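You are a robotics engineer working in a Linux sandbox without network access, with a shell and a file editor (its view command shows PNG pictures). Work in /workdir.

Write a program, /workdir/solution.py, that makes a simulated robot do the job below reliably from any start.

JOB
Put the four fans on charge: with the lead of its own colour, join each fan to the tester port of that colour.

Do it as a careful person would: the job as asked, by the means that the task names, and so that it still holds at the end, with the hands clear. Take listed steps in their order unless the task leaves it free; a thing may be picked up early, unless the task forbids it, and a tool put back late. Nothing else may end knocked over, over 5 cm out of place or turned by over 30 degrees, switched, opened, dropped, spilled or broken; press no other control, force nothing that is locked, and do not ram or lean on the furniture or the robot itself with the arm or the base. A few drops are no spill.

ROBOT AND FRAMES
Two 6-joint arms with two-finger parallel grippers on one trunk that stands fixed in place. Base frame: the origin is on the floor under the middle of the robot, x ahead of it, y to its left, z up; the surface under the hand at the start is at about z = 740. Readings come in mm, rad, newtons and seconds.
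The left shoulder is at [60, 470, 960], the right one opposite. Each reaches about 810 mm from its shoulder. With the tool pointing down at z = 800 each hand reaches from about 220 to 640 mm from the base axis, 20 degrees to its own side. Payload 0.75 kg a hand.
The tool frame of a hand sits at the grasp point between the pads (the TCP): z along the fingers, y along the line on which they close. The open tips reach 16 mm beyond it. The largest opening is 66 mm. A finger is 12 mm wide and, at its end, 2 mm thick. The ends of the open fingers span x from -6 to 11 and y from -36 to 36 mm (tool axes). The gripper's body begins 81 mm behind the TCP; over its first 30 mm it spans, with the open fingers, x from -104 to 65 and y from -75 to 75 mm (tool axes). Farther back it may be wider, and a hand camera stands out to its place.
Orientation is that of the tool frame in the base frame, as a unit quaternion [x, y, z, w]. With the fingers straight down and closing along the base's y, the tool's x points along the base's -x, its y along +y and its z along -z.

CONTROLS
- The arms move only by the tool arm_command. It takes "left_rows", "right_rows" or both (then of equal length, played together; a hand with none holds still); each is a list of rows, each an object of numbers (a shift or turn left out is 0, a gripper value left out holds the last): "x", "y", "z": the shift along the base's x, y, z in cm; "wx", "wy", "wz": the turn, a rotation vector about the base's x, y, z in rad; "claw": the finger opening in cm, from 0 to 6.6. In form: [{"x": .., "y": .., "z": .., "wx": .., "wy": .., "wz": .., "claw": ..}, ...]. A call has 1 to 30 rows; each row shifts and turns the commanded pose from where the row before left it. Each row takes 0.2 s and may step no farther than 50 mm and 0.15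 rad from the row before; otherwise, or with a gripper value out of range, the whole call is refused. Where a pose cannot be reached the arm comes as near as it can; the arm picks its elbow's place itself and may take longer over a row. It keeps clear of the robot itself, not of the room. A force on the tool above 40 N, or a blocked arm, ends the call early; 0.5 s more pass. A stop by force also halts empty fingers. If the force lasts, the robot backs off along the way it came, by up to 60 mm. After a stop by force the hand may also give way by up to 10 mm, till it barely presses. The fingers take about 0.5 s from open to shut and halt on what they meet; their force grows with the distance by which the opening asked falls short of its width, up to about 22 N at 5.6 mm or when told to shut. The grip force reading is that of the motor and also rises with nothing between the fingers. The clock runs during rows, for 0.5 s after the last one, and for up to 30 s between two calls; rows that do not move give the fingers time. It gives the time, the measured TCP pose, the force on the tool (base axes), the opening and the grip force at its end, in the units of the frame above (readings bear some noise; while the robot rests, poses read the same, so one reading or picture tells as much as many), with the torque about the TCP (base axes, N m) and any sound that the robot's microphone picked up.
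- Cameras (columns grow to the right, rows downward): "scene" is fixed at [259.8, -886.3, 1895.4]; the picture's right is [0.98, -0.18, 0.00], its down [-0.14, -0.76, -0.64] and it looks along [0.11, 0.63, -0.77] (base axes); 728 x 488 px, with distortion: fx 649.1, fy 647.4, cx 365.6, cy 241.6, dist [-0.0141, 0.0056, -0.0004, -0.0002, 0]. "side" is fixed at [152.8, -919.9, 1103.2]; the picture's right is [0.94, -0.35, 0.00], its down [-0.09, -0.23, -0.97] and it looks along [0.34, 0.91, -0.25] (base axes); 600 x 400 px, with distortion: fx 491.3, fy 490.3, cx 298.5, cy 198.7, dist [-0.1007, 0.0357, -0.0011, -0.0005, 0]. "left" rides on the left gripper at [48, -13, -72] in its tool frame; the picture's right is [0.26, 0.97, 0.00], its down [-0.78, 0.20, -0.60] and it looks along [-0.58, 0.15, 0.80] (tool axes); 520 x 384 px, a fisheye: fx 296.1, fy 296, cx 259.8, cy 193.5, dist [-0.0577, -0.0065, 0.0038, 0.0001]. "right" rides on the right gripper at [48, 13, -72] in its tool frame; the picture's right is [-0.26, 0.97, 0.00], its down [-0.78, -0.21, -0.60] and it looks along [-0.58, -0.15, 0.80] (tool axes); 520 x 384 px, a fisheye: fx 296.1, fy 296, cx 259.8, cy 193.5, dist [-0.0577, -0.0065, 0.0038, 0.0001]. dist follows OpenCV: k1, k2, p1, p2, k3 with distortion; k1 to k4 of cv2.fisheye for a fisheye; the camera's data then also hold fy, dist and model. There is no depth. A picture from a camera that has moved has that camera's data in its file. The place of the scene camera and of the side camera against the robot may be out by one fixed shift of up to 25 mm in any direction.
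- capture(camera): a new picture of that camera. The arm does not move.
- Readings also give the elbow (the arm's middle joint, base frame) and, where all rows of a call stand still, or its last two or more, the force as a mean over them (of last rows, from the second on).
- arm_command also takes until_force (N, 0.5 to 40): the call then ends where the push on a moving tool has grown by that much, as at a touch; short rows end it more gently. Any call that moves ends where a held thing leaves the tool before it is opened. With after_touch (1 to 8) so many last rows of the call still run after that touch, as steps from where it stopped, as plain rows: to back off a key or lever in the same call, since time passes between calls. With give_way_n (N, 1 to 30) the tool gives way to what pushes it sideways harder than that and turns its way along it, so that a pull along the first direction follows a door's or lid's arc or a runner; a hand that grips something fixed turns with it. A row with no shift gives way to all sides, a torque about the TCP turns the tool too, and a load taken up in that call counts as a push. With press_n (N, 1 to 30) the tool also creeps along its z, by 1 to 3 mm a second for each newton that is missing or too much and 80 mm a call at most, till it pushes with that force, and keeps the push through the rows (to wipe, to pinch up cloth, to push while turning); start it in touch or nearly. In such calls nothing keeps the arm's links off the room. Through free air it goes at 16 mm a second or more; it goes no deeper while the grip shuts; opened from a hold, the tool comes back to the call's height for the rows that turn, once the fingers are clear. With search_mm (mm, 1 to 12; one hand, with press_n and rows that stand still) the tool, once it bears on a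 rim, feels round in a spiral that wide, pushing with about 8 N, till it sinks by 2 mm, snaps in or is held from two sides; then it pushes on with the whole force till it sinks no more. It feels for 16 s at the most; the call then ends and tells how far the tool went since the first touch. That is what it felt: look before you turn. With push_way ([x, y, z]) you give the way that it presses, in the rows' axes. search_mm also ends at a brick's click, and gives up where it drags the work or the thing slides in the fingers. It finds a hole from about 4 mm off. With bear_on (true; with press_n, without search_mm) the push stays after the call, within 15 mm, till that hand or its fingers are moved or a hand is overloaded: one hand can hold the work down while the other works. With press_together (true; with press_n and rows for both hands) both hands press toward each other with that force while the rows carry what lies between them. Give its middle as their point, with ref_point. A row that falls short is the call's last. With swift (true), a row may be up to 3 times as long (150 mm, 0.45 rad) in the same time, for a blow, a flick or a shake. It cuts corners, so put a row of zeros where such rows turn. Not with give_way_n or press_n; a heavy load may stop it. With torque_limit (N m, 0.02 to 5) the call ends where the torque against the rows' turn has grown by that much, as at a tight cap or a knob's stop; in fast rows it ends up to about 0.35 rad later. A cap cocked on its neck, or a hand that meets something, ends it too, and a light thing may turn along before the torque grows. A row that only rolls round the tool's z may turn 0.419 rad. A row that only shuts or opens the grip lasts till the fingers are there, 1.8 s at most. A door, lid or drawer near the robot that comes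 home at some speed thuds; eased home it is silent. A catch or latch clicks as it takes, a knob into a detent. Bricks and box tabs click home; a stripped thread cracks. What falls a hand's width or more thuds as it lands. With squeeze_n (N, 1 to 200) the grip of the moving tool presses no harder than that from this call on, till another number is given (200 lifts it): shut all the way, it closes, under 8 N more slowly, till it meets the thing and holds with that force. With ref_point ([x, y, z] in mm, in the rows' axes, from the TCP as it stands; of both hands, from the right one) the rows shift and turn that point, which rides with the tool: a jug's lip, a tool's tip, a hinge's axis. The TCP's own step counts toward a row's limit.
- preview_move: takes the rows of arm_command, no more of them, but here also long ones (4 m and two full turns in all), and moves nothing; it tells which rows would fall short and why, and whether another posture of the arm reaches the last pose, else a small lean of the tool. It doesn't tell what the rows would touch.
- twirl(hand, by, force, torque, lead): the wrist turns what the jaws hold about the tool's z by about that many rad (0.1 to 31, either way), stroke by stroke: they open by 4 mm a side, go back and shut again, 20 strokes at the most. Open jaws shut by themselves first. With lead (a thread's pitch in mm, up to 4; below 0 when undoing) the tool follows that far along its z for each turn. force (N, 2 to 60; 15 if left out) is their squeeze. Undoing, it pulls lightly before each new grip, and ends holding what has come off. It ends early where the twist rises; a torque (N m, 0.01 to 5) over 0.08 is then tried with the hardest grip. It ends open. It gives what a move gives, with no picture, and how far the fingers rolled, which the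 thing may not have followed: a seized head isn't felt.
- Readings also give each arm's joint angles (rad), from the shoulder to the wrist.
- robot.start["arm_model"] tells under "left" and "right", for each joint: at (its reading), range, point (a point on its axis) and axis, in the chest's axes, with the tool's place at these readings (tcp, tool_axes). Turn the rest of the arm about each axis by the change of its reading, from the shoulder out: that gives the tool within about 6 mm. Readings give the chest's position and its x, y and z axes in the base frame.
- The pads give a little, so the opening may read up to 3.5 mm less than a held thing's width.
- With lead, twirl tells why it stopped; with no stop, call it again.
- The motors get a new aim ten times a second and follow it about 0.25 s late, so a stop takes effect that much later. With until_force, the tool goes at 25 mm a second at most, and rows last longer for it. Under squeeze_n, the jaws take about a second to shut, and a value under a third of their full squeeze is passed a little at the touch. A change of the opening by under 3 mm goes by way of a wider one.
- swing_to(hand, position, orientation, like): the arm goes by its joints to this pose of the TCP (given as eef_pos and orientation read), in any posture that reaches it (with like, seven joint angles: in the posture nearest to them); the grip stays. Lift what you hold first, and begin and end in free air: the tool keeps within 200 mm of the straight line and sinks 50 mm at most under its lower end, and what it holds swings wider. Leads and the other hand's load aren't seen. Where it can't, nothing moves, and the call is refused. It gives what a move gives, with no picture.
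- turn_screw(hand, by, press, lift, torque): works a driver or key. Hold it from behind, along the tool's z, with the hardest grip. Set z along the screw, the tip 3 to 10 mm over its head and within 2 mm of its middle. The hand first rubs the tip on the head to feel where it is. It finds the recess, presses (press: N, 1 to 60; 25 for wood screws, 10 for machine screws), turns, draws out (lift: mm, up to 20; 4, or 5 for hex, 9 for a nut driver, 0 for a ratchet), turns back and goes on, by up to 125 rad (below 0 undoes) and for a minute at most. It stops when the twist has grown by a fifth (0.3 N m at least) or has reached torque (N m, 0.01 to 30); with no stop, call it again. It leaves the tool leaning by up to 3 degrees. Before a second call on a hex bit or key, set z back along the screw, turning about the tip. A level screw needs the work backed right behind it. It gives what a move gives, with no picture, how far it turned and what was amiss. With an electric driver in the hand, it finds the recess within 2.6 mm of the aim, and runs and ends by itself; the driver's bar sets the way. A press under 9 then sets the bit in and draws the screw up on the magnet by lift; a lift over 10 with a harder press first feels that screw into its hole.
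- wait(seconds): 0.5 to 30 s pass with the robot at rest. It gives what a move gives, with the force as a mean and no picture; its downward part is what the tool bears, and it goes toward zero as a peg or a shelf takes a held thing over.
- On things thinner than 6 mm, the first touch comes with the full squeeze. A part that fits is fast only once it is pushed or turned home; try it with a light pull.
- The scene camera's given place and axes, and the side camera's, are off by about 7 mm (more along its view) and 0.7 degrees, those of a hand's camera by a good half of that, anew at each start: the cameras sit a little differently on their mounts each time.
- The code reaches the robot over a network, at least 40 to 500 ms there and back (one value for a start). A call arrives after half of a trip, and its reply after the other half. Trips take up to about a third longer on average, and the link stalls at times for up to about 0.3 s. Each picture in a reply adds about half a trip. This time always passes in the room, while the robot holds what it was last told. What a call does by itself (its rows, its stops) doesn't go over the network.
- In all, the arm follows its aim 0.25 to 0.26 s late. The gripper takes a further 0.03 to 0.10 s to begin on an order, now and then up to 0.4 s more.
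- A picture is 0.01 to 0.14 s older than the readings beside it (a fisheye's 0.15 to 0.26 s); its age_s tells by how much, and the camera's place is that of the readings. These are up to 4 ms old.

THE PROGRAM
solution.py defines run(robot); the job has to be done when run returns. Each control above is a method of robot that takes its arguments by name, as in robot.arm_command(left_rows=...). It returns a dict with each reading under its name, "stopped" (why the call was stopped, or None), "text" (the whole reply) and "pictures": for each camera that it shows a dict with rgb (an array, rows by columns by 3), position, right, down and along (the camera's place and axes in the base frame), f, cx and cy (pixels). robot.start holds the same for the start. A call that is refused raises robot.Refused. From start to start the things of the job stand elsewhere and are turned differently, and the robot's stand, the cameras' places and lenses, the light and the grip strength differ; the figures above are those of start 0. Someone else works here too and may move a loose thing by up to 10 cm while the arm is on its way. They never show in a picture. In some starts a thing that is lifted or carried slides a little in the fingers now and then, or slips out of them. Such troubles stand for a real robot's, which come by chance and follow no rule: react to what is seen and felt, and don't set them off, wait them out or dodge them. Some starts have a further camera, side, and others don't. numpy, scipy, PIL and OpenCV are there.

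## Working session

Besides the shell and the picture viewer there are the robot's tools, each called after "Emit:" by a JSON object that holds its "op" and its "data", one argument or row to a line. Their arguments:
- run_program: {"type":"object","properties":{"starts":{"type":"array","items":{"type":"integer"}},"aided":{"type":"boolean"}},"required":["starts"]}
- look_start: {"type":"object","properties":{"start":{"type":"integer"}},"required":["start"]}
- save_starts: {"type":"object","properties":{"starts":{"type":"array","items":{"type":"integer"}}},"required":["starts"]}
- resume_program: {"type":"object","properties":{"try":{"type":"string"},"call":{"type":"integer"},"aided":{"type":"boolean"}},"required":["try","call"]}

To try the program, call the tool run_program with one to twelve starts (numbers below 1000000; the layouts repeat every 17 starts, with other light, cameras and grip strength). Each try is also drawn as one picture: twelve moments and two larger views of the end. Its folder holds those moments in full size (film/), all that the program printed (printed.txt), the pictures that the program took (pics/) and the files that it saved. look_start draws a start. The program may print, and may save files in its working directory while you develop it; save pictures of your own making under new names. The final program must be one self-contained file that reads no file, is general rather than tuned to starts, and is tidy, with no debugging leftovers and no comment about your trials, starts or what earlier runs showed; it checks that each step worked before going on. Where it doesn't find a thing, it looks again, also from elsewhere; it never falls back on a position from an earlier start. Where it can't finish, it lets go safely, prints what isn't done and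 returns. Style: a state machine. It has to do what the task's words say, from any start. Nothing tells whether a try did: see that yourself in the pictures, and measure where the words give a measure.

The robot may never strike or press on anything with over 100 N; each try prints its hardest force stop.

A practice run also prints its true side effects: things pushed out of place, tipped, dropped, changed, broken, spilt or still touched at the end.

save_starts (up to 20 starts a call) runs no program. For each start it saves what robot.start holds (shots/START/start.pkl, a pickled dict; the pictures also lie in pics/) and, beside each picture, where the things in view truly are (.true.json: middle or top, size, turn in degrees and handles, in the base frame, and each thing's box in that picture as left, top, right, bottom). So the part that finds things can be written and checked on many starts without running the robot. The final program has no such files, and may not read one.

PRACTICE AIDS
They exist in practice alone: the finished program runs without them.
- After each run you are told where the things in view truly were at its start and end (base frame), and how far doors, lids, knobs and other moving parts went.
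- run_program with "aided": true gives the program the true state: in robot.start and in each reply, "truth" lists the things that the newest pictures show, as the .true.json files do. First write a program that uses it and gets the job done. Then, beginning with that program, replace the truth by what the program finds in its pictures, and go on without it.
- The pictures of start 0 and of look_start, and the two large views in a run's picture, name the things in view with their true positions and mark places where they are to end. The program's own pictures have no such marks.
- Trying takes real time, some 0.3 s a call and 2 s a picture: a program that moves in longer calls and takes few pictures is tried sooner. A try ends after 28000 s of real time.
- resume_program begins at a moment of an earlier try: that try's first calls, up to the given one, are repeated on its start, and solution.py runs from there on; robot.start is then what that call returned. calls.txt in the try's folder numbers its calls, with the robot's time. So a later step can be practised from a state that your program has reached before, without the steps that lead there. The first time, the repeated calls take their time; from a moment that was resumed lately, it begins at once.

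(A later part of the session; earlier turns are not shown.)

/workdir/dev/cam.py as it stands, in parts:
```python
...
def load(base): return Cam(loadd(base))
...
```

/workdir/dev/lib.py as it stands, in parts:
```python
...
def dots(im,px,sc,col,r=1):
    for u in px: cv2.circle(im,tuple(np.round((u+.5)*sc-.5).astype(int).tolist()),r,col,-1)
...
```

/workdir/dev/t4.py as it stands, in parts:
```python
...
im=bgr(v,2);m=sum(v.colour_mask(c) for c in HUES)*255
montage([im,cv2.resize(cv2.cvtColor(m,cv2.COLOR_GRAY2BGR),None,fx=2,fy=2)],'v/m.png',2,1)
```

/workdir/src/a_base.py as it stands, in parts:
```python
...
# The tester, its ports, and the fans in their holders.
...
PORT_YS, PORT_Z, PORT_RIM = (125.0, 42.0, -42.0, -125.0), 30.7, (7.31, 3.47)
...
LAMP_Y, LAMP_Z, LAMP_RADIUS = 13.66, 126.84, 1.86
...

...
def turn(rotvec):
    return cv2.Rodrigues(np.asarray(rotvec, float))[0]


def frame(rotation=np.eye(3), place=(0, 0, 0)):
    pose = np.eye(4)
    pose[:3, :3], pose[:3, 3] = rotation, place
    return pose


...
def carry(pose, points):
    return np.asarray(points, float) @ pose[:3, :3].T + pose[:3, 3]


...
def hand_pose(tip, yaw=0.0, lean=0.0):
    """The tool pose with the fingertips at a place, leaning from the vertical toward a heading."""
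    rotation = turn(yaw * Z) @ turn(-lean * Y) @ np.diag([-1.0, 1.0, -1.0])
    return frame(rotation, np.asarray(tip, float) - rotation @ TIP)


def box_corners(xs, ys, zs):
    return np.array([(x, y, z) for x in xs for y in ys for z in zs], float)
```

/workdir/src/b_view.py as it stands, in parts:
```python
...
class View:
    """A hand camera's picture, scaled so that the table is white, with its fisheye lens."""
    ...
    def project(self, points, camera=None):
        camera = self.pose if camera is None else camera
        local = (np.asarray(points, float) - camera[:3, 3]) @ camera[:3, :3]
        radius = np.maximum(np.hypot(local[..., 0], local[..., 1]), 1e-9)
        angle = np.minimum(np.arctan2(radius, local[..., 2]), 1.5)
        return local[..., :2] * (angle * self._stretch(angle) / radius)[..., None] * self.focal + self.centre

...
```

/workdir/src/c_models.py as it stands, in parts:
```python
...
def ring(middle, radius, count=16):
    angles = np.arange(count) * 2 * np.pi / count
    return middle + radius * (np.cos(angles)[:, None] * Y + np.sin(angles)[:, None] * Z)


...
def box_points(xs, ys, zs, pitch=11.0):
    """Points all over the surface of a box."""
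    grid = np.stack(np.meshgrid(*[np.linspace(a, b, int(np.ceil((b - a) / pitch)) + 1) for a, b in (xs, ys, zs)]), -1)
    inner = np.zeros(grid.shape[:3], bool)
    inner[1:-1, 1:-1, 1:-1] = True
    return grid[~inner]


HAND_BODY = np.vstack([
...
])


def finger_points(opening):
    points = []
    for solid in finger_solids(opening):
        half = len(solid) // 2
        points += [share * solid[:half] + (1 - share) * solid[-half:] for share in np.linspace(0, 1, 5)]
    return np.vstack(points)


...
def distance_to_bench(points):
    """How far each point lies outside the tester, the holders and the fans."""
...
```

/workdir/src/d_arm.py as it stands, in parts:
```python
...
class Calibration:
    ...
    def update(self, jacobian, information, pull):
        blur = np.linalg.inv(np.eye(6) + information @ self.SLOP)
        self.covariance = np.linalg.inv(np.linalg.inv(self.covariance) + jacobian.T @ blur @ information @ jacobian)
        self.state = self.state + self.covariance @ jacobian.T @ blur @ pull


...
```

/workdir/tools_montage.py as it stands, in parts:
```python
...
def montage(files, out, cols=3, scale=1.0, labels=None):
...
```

Emit:
{"op": "resume_program", "data": {
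  "try": "006_start0",
  "call": 38
}}

```text
start 0: the program ran to its end; ended at 66 s after 12 calls; force stops 0; side effects: ct fan purple is still touched; picture: runs/021_start0/film.png
truly, at the start (base frame, mm): purple lead middle [317.0, 387.0, 742.0]; purple wide plug middle [434.0, 418.0, 744.0], turned -86.0 degrees; purple narrow plug middle [436.0, 370.0, 744.0], turned -86.0 degrees; green lead middle [428.0, 239.0, 742.0]; green wide plug middle [514.0, 325.0, 744.0], turned -56.0 degrees; green narrow plug middle [540.0, 285.0, 744.0], turned -56.0 degrees; yellow lead middle [291.0, -243.0, 742.0]; yellow wide plug middle [370.0, -151.0, 744.0], turned -52.0 degrees; yellow narrow plug middle [399.0, -190.0, 744.0], turned -52.0 degrees; blue lead middle [513.0, -358.0, 742.0]; blue wide plug middle [629.0, -392.0, 744.0], turned -118.0 degrees; blue narrow plug middle [606.0, -434.0, 744.0], turned -118.0 degrees; hand fan middle [555.0, 159.0, 898.0], turned -90.0 degrees; hand fan middle [555.0, 53.0, 898.0], turned -90.0 degrees; hand fan middle [555.0, -159.0, 898.0], turned -90.0 degrees; hand fan middle [555.0, -53.0, 898.0], turned -90.0 degrees
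truly, at the end (base frame, mm): purple lead middle [317.0, 387.0, 742.0]; purple wide plug middle [434.0, 418.0, 744.0], turned -86.0 degrees; purple narrow plug middle [436.0, 370.0, 744.0], turned -86.0 degrees; green lead middle [428.0, 239.0, 742.0]; green wide plug middle [514.0, 325.0, 744.0], turned -56.0 degrees; green narrow plug middle [540.0, 285.0, 744.0], turned -56.0 degrees; yellow lead middle [291.0, -243.0, 742.0]; yellow wide plug middle [370.0, -151.0, 744.0], turned -52.0 degrees; yellow narrow plug middle [399.0, -190.0, 744.0], turned -52.0 degrees; blue lead middle [513.0, -358.0, 742.0]; blue wide plug middle [629.0, -392.0, 744.0], turned -118.0 degrees; blue narrow plug middle [606.0, -434.0, 744.0], turned -118.0 degrees; hand fan middle [556.0, 156.0, 899.0], turned -90.0 degrees; hand fan middle [555.0, 53.0, 898.0], turned -90.0 degrees; hand fan middle [555.0, -53.0, 898.0], turned -90.0 degrees; hand fan middle [555.0, -159.0, 898.0], turned -90.0 degrees
```

```bash
cd /workdir && cat > dev/t11.py <<'E'
from exp import *
ims=[]
for d,p,o in pickle.load(open('runs/021_start0/out.pkl','rb')):
    v=View.__new__(View);v.__dict__.update(d);im=cv2.resize((np.clip(v.image[...,::-1]*.8,0,1)**.6*255).astype(np.uint8),None,fx=1.25,fy=1.25,interpolation=cv2.INTER_CUBIC)
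    if p is not None:
        dots(im,v.project(carry(p,np.vstack([HAND_BODY,finger_points(o)]))),1.25,(0,0,255),0)
    else:
        for x in (65.3,115): dots(im,v.project(ring(np.array([x,159,HEAD_Z]),HEAD_RADIUS,40)),1.25,(0,0,255),1)
        dots(im,v.project(ring(np.array([130,159,HEAD_Z]),KNOB_RADIUS,20)),1.25,(0,0,255),1)
        dots(im,v.project(box_corners((0,110),(215,),(0,55))),1.25,(0,255,0),2)
        dots(im,v.project(box_corners((45,65),(215,237),(2,))),1.25,(255,0,0),2)
    ims.append(im)
montage(ims,'v/m.png',3,1)
E
python dev/t11.py
```

```text
(no output)
```

View /workdir/v/m.png

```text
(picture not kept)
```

```bash
cd /workdir && python - <<'E'
s=open('src/c_models.py').read()
a=s.index('HAND_BODY =');b=s.index('def finger_points')
s=s[:a]+'''HAND_BODY = np.vstack([
    box_points((-22, 24), (-75, 75), (-112, -80)),                                            # rail
    box_points((-32, 28), (-28, 28), (-215, -112)),                                           # motors
    box_points((24, 66), (-24, 24), (-92, -62)),                                              # camera
    box_points((-75, -32), (-21, 21), (-138, -118)),                                          # bracket
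    carry(frame(turn(0.436 * Y), (-84, 0, -105)), box_points((-22, 22), (-21, 21), (-28, 0))),  # housing
])


'''+s[b:]
open('src/c_models.py','w').write(s)
s=open('src/a_base.py').read()
s=s.replace("110.0, 215.0, 55.1","120.0, 220.0, 55.1").replace("(65.3, 115.0), 213.5","(65.3, 109.0), 213.5").replace("(115.0, 130.0), 14.0","(109.0, 122.0), 15.0")
open('src/a_base.py','w').write(s)
s=open('dev/t11.py').read()
s=s.replace('(65.3,115)','HEAD_XS').replace('[130,159','[KNOB_XS[1],159').replace('(0,110),(215,)','(0,120),(220,)').replace('(45,65),(215,237)','(49,71),(220,241)').replace("fx=1.25,fy=1.25","fx=2,fy=2").replace("1.25","2").replace("(0,0,255),0)","(0,0,255),1)").replace("ims.append(im)","ims.append(im[100:760,200:820])")
s+='''
for tip,yaw,lean in(((55,290,60),-90,10),((54,159,126.4),0,32),((-10,125,26),0,32)):
    p=hand_pose(tip,np.radians(yaw),np.radians(lean));print(distance_to_bench(carry(p,HAND_BODY)).min(),distance_to_bench(carry(p,finger_points(15))).min())
'''
open('dev/t11.py','w').write(s)
E
python dev/t11.py
```

```text
-10.700000000000003 60.9178365630264
16.6648556132873 3.48590117297595
39.1830613250001 1.9859011729759501
```

View /workdir/v/m.png

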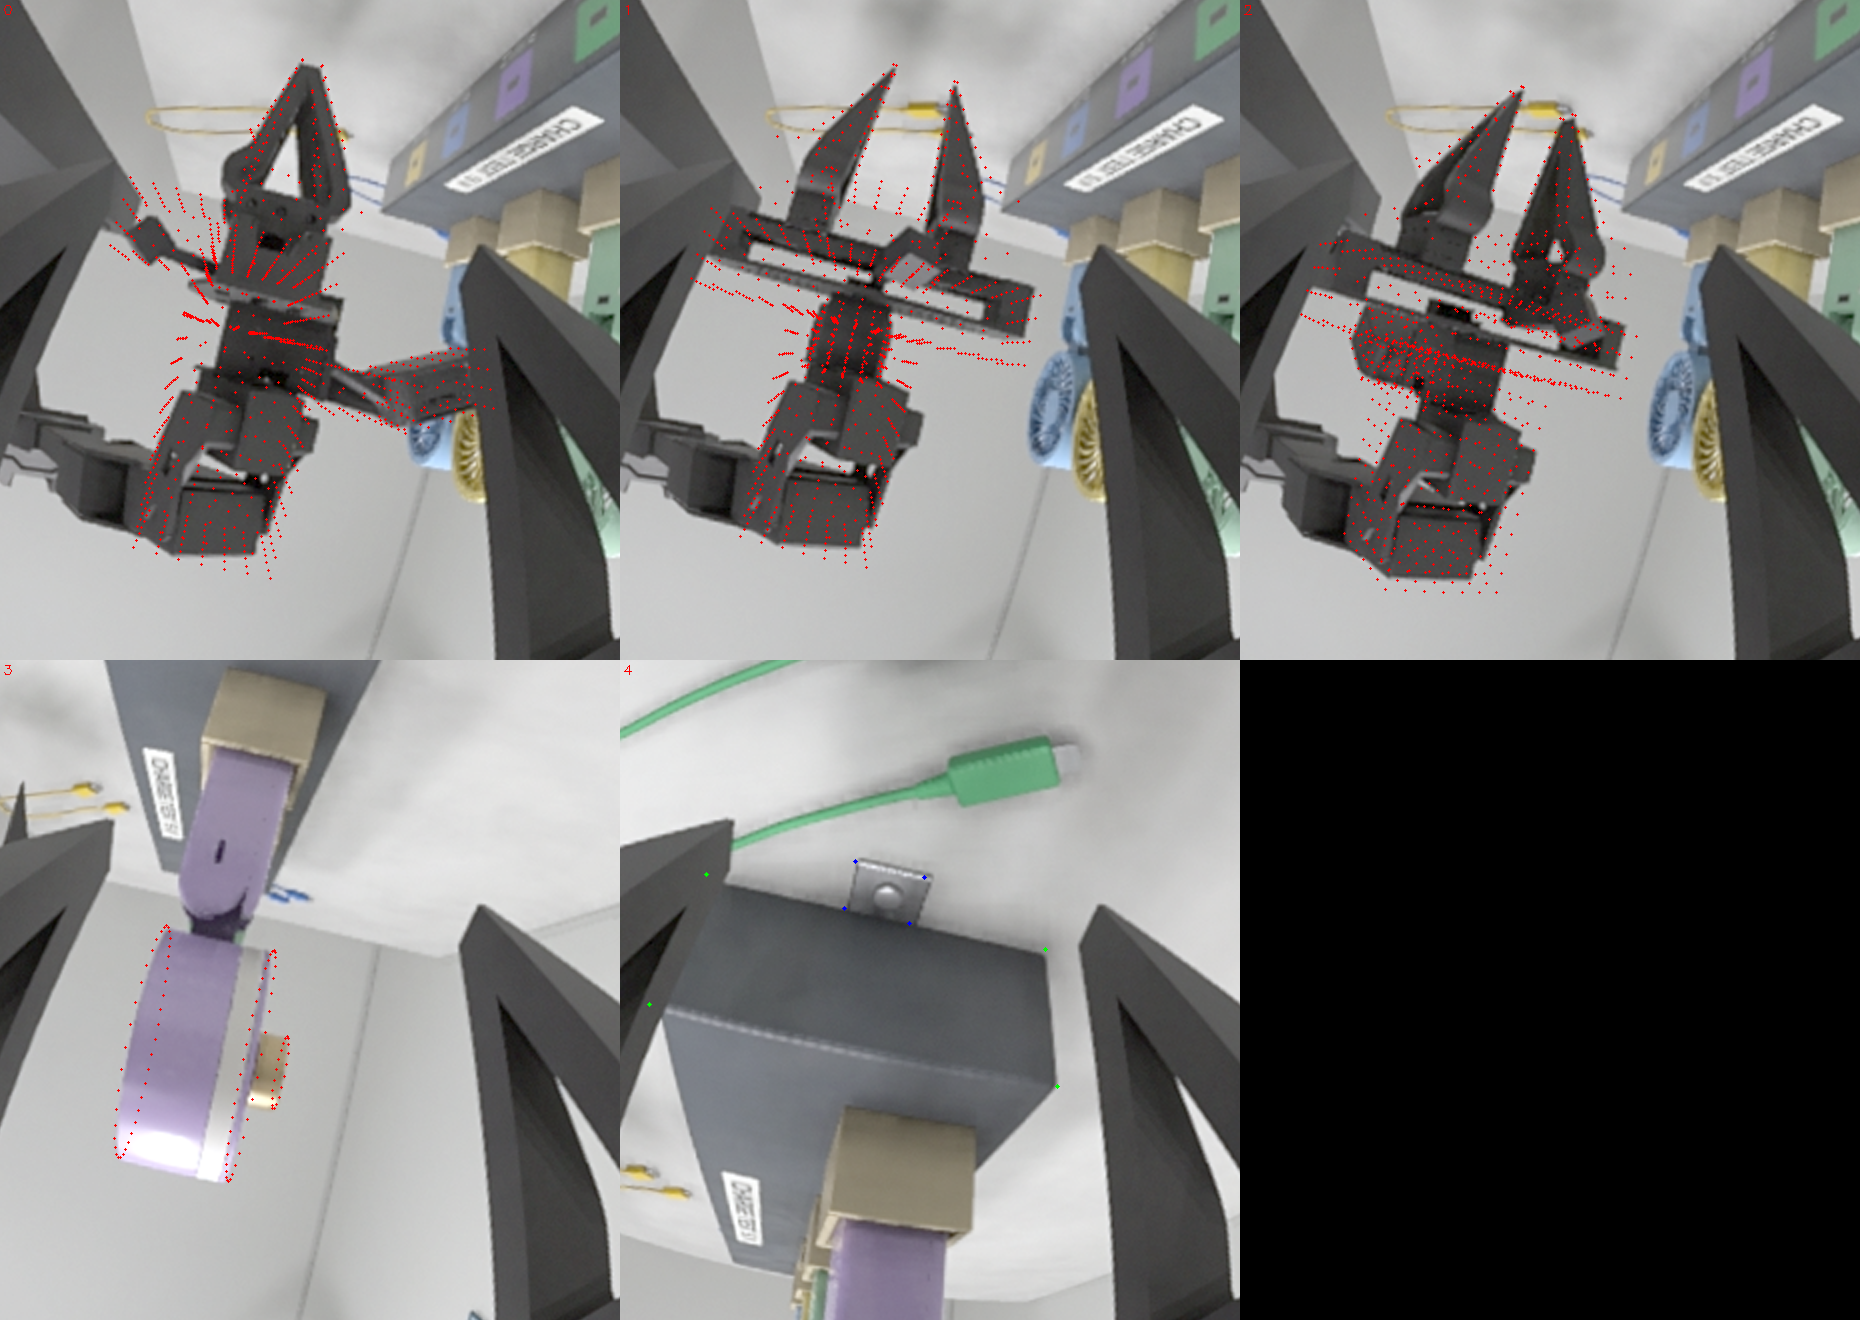

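```bash
cd /workdir; ls -la . src dev; wc -l src/*.py dev/*.py
```

```text
.:
total 52
drwxr-xr-x 10 agent agent 4096 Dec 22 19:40 .
drwxr-xr-x 22 root  root  4096 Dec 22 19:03 ..
drwxr-xr-x  2 agent agent 4096 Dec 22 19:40 __pycache__
drwxr-xr-x  3 agent agent 4096 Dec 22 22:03 dev
drwxr-xr-x  2 agent agent 4096 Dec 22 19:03 pics
drwxr-xr-x 23 agent agent 4096 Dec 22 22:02 runs
drwxr-xr-x 19 agent agent 4096 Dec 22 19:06 shots
-rw-r--r--  1 agent agent  829 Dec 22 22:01 solution.py
drwxr-xr-x  2 agent agent 4096 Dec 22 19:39 src
drwxr-xr-x  3 agent agent 4096 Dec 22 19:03 start0
-rw-r--r--  1 agent agent  904 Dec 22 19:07 tools_montage.py
drwxr-xr-x  2 agent agent 4096 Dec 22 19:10 v

dev:
total 148100
drwxr-xr-x  3 agent agent      4096 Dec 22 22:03 .
drwxr-xr-x 10 agent agent      4096 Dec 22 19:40 ..
drwxr-xr-x  2 agent agent      4096 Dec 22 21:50 __pycache__
-rw-r--r--  1 agent agent      1782 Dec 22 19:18 ba0.pkl
-rw-r--r--  1 agent agent      3779 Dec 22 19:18 ba0.py
-rw-r--r--  1 agent agent  15786006 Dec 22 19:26 ba004.pkl
-rw-r--r--  1 agent agent      1612 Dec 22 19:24 ba1.py
-rw-r--r--  1 agent agent      6279 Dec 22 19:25 ba2.py
-rw-r--r--  1 agent agent      2970 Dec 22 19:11 base.py
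-rw-r--r--  1 agent agent      1995 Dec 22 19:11 cam.py
-rw-r--r--  1 agent agent  15780623 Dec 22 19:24 caps004.pkl
-rw-r--r--  1 agent agent     21166 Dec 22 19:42 ck_a.pkl
-rw-r--r--  1 agent agent     21545 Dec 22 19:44 ck_b.pkl
-rw-r--r--  1 agent agent     21565 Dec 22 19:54 ck_c.pkl
-rw-r--r--  1 agent agent     22299 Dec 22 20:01 ck_d.pkl
-rw-r--r--  1 agent agent     21673 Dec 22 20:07 ck_e.pkl
-rw-r--r--  1 agent agent       882 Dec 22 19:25 col.py
-rw-r--r--  1 agent agent      5673 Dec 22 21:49 exp.py
-rw-r--r--  1 agent agent 119828425 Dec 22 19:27 fcs.pkl
-rw-r--r--  1 agent agent      1394 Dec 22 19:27 fing.py
-rw-r--r--  1 agent agent      1809 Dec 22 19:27 fing2.py
-rw-r--r--  1 agent agent      3053 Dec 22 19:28 fing3.py
-rw-r--r--  1 agent agent      1073 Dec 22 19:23 fr.py
-rw-r--r--  1 agent agent      1787 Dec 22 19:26 kin.py
-rw-r--r--  1 agent agent      1467 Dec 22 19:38 lib.py
-rw-r--r--  1 agent agent      1039 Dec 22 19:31 stiff.py
-rw-r--r--  1 agent agent      3377 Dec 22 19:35 t1.py
-rw-r--r--  1 agent agent       473 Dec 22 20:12 t10.py
-rw-r--r--  1 agent agent      1043 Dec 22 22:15 t11.py
-rw-r--r--  1 agent agent      2130 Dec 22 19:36 t2.py
-rw-r--r--  1 agent agent       697 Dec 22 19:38 t3.py
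-rw-r--r--  1 agent agent       407 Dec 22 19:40 t4.py
-rw-r--r--  1 agent agent      1195 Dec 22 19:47 t5.py
-rw-r--r--  1 agent agent      1144 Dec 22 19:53 t6.py
-rw-r--r--  1 agent agent      1065 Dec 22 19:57 t7.py
-rw-r--r--  1 agent agent       991 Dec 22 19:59 t8.py
-rw-r--r--  1 agent agent      1102 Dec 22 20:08 t9.py
-rw-r--r--  1 agent agent      1455 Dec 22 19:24 vis.py

src:
total 52
drwxr-xr-x  2 agent agent  4096 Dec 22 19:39 .
drwxr-xr-x 10 agent agent  4096 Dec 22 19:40 ..
-rw-r--r--  1 agent agent  3685 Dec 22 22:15 a_base.py
-rw-r--r--  1 agent agent  7986 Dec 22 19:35 b_view.py
-rw-r--r--  1 agent agent  7741 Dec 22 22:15 c_models.py
-rw-r--r--  1 agent agent 11354 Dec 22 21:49 d_arm.py
-rw-r--r--  1 agent agent  7307 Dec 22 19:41 e_find.py
-rw-r--r--  1 agent agent  3925 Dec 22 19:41 f_skills.py
  107 src/a_base.py
  156 src/b_view.py
  158 src/c_models.py
  239 src/d_arm.py
  138 src/e_find.py
   82 src/f_skills.py
   63 dev/ba0.py
   34 dev/ba1.py
  101 dev/ba2.py
   53 dev/base.py
   38 dev/cam.py
   19 dev/col.py
   84 dev/exp.py
   21 dev/fing.py
   36 dev/fing2.py
   51 dev/fing3.py
   25 dev/fr.py
   32 dev/kin.py
   26 dev/lib.py
   18 dev/stiff.py
   49 dev/t1.py
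    6 dev/t10.py
   16 dev/t11.py
   25 dev/t2.py
   13 dev/t3.py
    7 dev/t4.py
   22 dev/t5.py
   18 dev/t6.py
   17 dev/t7.py
   18 dev/t8.py
   19 dev/t9.py
   30 dev/vis.py
 1721 total
```

```bash
cd /workdir; cat src/a_base.py src/b_view.py
```

```text
"""Join each of four fans to the tester port of its colour with the lead of that colour.

All places are in the bench frame: the origin lies on the table under the middle of the tester's
front, x points into the tester, y to the left and z up. Units are mm and rad. Each arm finds this
frame with its own camera and learns from it how far its readings are off.
"""
from collections import namedtuple

import cv2
import numpy as np
from scipy.ndimage import gaussian_filter1d
from scipy.optimize import least_squares
from scipy.spatial.transform import Rotation

TABLE_Z = 740.0
HUES = {"green": 139, "purple": 260, "blue": 218, "yellow": 47}
CHROMA = {"green": (-0.6, 1.0, -0.4), "purple": (0.1, -1.0, 0.9),
          "blue": (-0.9, -0.1, 1.0), "yellow": (0.65, 0.35, -1.0)}
LIGHT = (1 / 3, 1 / 3, 1 / 3)
DARK = (-1 / 3, -1 / 3, -1 / 3)
X, Y, Z = np.eye(3)

# The tester, its ports, and the fans in their holders.
TESTER_DEPTH, TESTER_HALF, TESTER_TOP = 120.0, 220.0, 55.1
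PORT_YS, PORT_Z, PORT_RIM = (125.0, 42.0, -42.0, -125.0), 30.7, (7.31, 3.47)
PLATE_HALF, PLATE_ZS = 19.09, (15.12, 47.18)
LABEL_XS = (12.36, 31.15)
FAN_YS = (159.0, 53.0, -53.0, -159.0)
HOLDER_XS, HOLDER_HALF, HOLDER_TOP = (59.83, 103.44), 27.44, 93.0
HANDLE_XS, HANDLE_HALF, HANDLE_ROUND = (65.5, 97.4), 21.61, 3.0
SOCKET_Z, SOCKET_HOLE = 130.7, (4.79, 1.72)
LAMP_Y, LAMP_Z, LAMP_RADIUS = 13.66, 126.84, 1.86
HEAD_XS, HEAD_Z, HEAD_RADIUS = (65.3, 109.0), 213.5, 47.84
KNOB_XS, KNOB_RADIUS = (109.0, 122.0), 15.0

# A plug's frame sits in the middle of its coloured body, with x toward the metal shell.
PlugShape = namedtuple("PlugShape", "length width height shell")
PLUGS = {"wide": PlugShape(28.0, 16.0, 9.0, 9.0), "narrow": PlugShape(28.0, 13.0, 8.2, 5.0)}
PLUG_ROUND, SLEEVE_LENGTH = 1.2, 11.0
GLANCING = 0.13  # A glossy face seen at a flatter angle than this mirrors what lies behind it.

# The corner of the fingertips that lies lowest when the hand leans forward (tool frame).
TIP = np.array([8.45, 0.0, 16.0])


# ---------------------------------------------------------------- geometry

def unit(v):
    v = np.asarray(v, float)
    return v / np.maximum(np.linalg.norm(v, axis=-1, keepdims=True), 1e-12)


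def turn(rotvec):
    return cv2.Rodrigues(np.asarray(rotvec, float))[0]


def frame(rotation=np.eye(3), place=(0, 0, 0)):
    pose = np.eye(4)
    pose[:3, :3], pose[:3, 3] = rotation, place
    return pose


def inverse(pose):
    return frame(pose[:3, :3].T, -pose[:3, :3].T @ pose[:3, 3])


def carry(pose, points):
    return np.asarray(points, float) @ pose[:3, :3].T + pose[:3, 3]


def nudged(pose, step):
    """The pose shifted by step[:3] and turned about its own origin by step[3:], in outer axes."""
    return frame(turn(step[3:]) @ pose[:3, :3], pose[:3, 3] + step[:3])


def shifted(pose, offset):
    return frame(pose[:3, :3], pose[:3, 3] + offset)


def step_to(goal, pose):
    """The step that nudged() needs to take the pose to the goal."""
    rotvec = Rotation.from_matrix(goal[:3, :3] @ pose[:3, :3].T).as_rotvec()
    return np.r_[goal[:3, 3] - pose[:3, 3], rotvec]


def wrap(angle):
    return (angle + np.pi) % (2 * np.pi) - np.pi


def heading(yaw):
    return np.array([np.cos(yaw), np.sin(yaw), 0.0])


def yaw_of(pose):
    return np.arctan2(pose[1, 0], pose[0, 0])


def hand_pose(tip, yaw=0.0, lean=0.0):
    """The tool pose with the fingertips at a place, leaning from the vertical toward a heading."""
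    rotation = turn(yaw * Z) @ turn(-lean * Y) @ np.diag([-1.0, 1.0, -1.0])
    return frame(rotation, np.asarray(tip, float) - rotation @ TIP)


def box_corners(xs, ys, zs):
    return np.array([(x, y, z) for x in xs for y in ys for z in zs], float)


# ---------------------------------------------------------------- pictures

def white_of(rgb):
    """The colour that the grey table and walls have in this picture."""
    pixels = rgb[::4, ::4].reshape(-1, 3).astype(float)
    pixels = pixels[(pixels.mean(1) > np.percentile(pixels.mean(1), 55)) & (pixels.max(1) < 253)]
    white = np.median(pixels, 0)
    grey = pixels[np.ptp(pixels / white, axis=1) < 0.1 * (pixels / white).mean(1)]
    if len(grey) < 50:
        return white
    return np.median(grey / grey.mean(1, keepdims=True), 0) * np.median(grey.mean(1))


class View:
    """A hand camera's picture, scaled so that the table is white, with its fisheye lens."""

    def __init__(self, picture, white):
        self.image = (picture["rgb"] / white).astype(np.float32)
        u, _, v = np.linalg.svd(np.array([picture[k] for k in ("right", "down", "along")]).T)
        self.read_pose = frame(u @ v, picture["position"])
        self.pose = self.read_pose
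        self.focal = np.array([picture["f"], picture.get("fy", picture["f"])])
        self.centre = np.array([picture["cx"], picture["cy"]])
        self.dist = np.asarray(picture["dist"], float)
        self.hsv = cv2.cvtColor(cv2.GaussianBlur(self.image, (0, 0), 0.6), cv2.COLOR_RGB2HSV)
        rows, columns = np.indices(self.image.shape[:2])
        self.usable = (np.hypot(columns - self.centre[0], rows - self.centre[1]) < 280).astype(np.uint8)
        self.usable[:3], self.usable[-3:], self.usable[:, :3], self.usable[:, -3:] = 0, 0, 0, 0

    def _stretch(self, angle):
        k, a = self.dist, angle * angle
        return 1 + a * (k[0] + a * (k[1] + a * (k[2] + a * k[3])))

    def project(self, points, camera=None):
        camera = self.pose if camera is None else camera
        local = (np.asarray(points, float) - camera[:3, 3]) @ camera[:3, :3]
        radius = np.maximum(np.hypot(local[..., 0], local[..., 1]), 1e-9)
        angle = np.minimum(np.arctan2(radius, local[..., 2]), 1.5)
        return local[..., :2] * (angle * self._stretch(angle) / radius)[..., None] * self.focal + self.centre

    def rays(self, pixels):
        flat = (np.asarray(pixels, float) - self.centre) / self.focal
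        radius = np.maximum(np.linalg.norm(flat, axis=-1, keepdims=True), 1e-9)
        angle = radius
        for _ in range(10):
            angle = radius / self._stretch(angle)
        return np.concatenate([flat * np.sin(angle) / radius, np.cos(angle)], -1) @ self.pose[:3, :3].T

    def on_plane(self, pixels, axis, level):
        rays = self.rays(pixels)
        return self.pose[:3, 3] + rays * ((level - self.pose[axis, 3]) / rays[..., axis])[..., None]

    def colour_mask(self, colour, saturation=0.3):
        hue, sat, value = np.moveaxis(self.hsv, -1, 0)
        return ((np.abs(hue - HUES[colour]) < 18) & (sat > saturation) & (sat * value > 0.05)).astype(np.uint8)

    def hull_mask(self, solids, camera=None, margin=0):
        """Where convex solids, each given by points on its outline, lie in the picture."""
        mask = np.zeros(self.image.shape[:2], np.uint8)
        for points in solids:
            hull = cv2.convexHull(np.round(self.project(points, camera) * 16).astype(np.int32))
            cv2.fillConvexPoly(mask, hull, 1, shift=4)
        return grown(mask, margin)


def disc(radius):
    return cv2.getStructuringElement(cv2.MORPH_ELLIPSE, (2 * radius + 1, 2 * radius + 1))


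def grown(mask, radius):
    return cv2.dilate(mask, disc(radius)) if radius else mask


def sample(image, pixels, smooth=True):
    pixels = np.asarray(pixels, np.float32)
    grid = pixels if pixels.ndim == 3 else pixels[None]
    values = cv2.remap(image, grid[..., 0], grid[..., 1], cv2.INTER_LINEAR if smooth else cv2.INTER_NEAREST)
    return values if pixels.ndim == 3 else values[0]


class Edges:
    """Points on a model's edges. Across each, going outward, a weighted sum of colours drops."""

    def __init__(self):
        self.items = []

    def line(self, start, end, outward, colour, count, radius=0.0, group=""):
        start, end = np.asarray(start, float), np.asarray(end, float)
        for share in (np.arange(count) + 0.5) / count:
            self.items.append((start + share * (end - start), unit(end - start), outward, colour, radius, group))

    def rectangle(self, middle, half_width, half_height, colour, counts, corner, sign=1, group=""):
        for side in (1, -1):
            mid, half = middle + side * half_height * Z, (half_width - corner) * Y
            self.line(mid - half, mid + half, sign * side * Z, colour, counts[0], group=group)
            mid, half = middle + side * half_width * Y, (half_height - corner) * Z
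            self.line(mid - half, mid + half, sign * side * Y, colour, counts[1], group=group)

    def done(self):
        columns = list(zip(*self.items))
        self.point, self.along, self.outward, self.colour, self.radius = (np.array(c, float) for c in columns[:5])
        self.group = np.array(columns[5])
        return self

    def outline(self, view, camera):
        """The pixels of the points and the outward normals there."""
        across = unit(np.cross(self.along, self.point - camera[:3, 3]))
        across *= np.sign((across * self.outward).sum(1))[:, None]
        points = self.point + across * self.radius[:, None]
        pixels, ahead, beside = view.project([points, points + 0.1 * self.along, points + 0.1 * across], camera)
        normals = unit(ahead - pixels)[:, ::-1] * (1, -1)
        return pixels, normals * np.sign(((beside - pixels) * normals).sum(1))[:, None]


def find_drops(image, pixels, normals, colours, reach):
    """How far along each normal the sharpest drop lies, and how steep it is."""
    steps = np.arange(-reach - 3, reach + 3.01, 0.5)
    lines = pixels[:, None] + steps[:, None] * normals[:, None]
    sideways = normals[:, None, ::-1] * (1, -1)
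    profile = sum(sample(image, lines + k * sideways) for k in (-1, 0, 1)) / 3
    slope = -2 * gaussian_filter1d(np.einsum("nsc,nc->ns", profile, colours), 1.4, axis=1, order=1)
    inner = slope[:, 6:-6]
    peaks = (inner >= slope[:, 5:-7]) & (inner >= slope[:, 7:-5])
    score = np.where(peaks, inner * np.exp(-0.5 * (steps[6:-6] / (1.2 * reach)) ** 2), 0)
    rows, best = np.arange(len(pixels)), score.argmax(1) + 6
    before, at, after = slope[rows, best - 1], slope[rows, best], slope[rows, best + 1]
    offsets = steps[best] + 0.25 * (before - after) / np.minimum(before - 2 * at + after, -1e-6)
    return offsets, np.where(score.max(1) > 0, at, 0)


Fit = namedtuple("Fit", "step information pull seen matched")


def fit_edges(view, edges, place_camera, covariance, reaches, usable, start=None):
    """Fit the parameters of place_camera, which have this covariance about 0, to the picture's edges."""
    prior = np.linalg.inv(covariance)
    step = np.zeros(len(prior)) if start is None else np.array(start, float)
    probes = np.diag(0.01 / np.sqrt(np.diag(prior)))
    for reach in reaches:
        pixels, normals = edges.outline(view, place_camera(step))
        offsets, steepness = find_drops(view.image, pixels, normals, edges.colour, reach)
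        seen = sample(usable, pixels, smooth=False) > 0
        found = seen & (steepness > 0.022)
        jacobian = np.array([((edges.outline(view, place_camera(step + p))[0] - pixels) * normals).sum(1) / p.sum()
                             for p in probes]).T
        change = np.zeros(len(step))
        for scale in (0.6 * reach, 0.35 * reach, 0.2 * reach, 0.2 * reach):
            errors = offsets - jacobian @ change
            weights = found / (1 + (errors / (2 * scale)) ** 2) ** 2 / 0.45 ** 2
            information = jacobian.T @ (jacobian * weights[:, None])
            pull = jacobian.T @ (weights * (offsets + jacobian @ step))
            change = np.linalg.solve(information + prior, pull) - step
        step = step + change
    return Fit(step, information, pull, seen, found & (np.abs(offsets - jacobian @ change) < 0.8))
```

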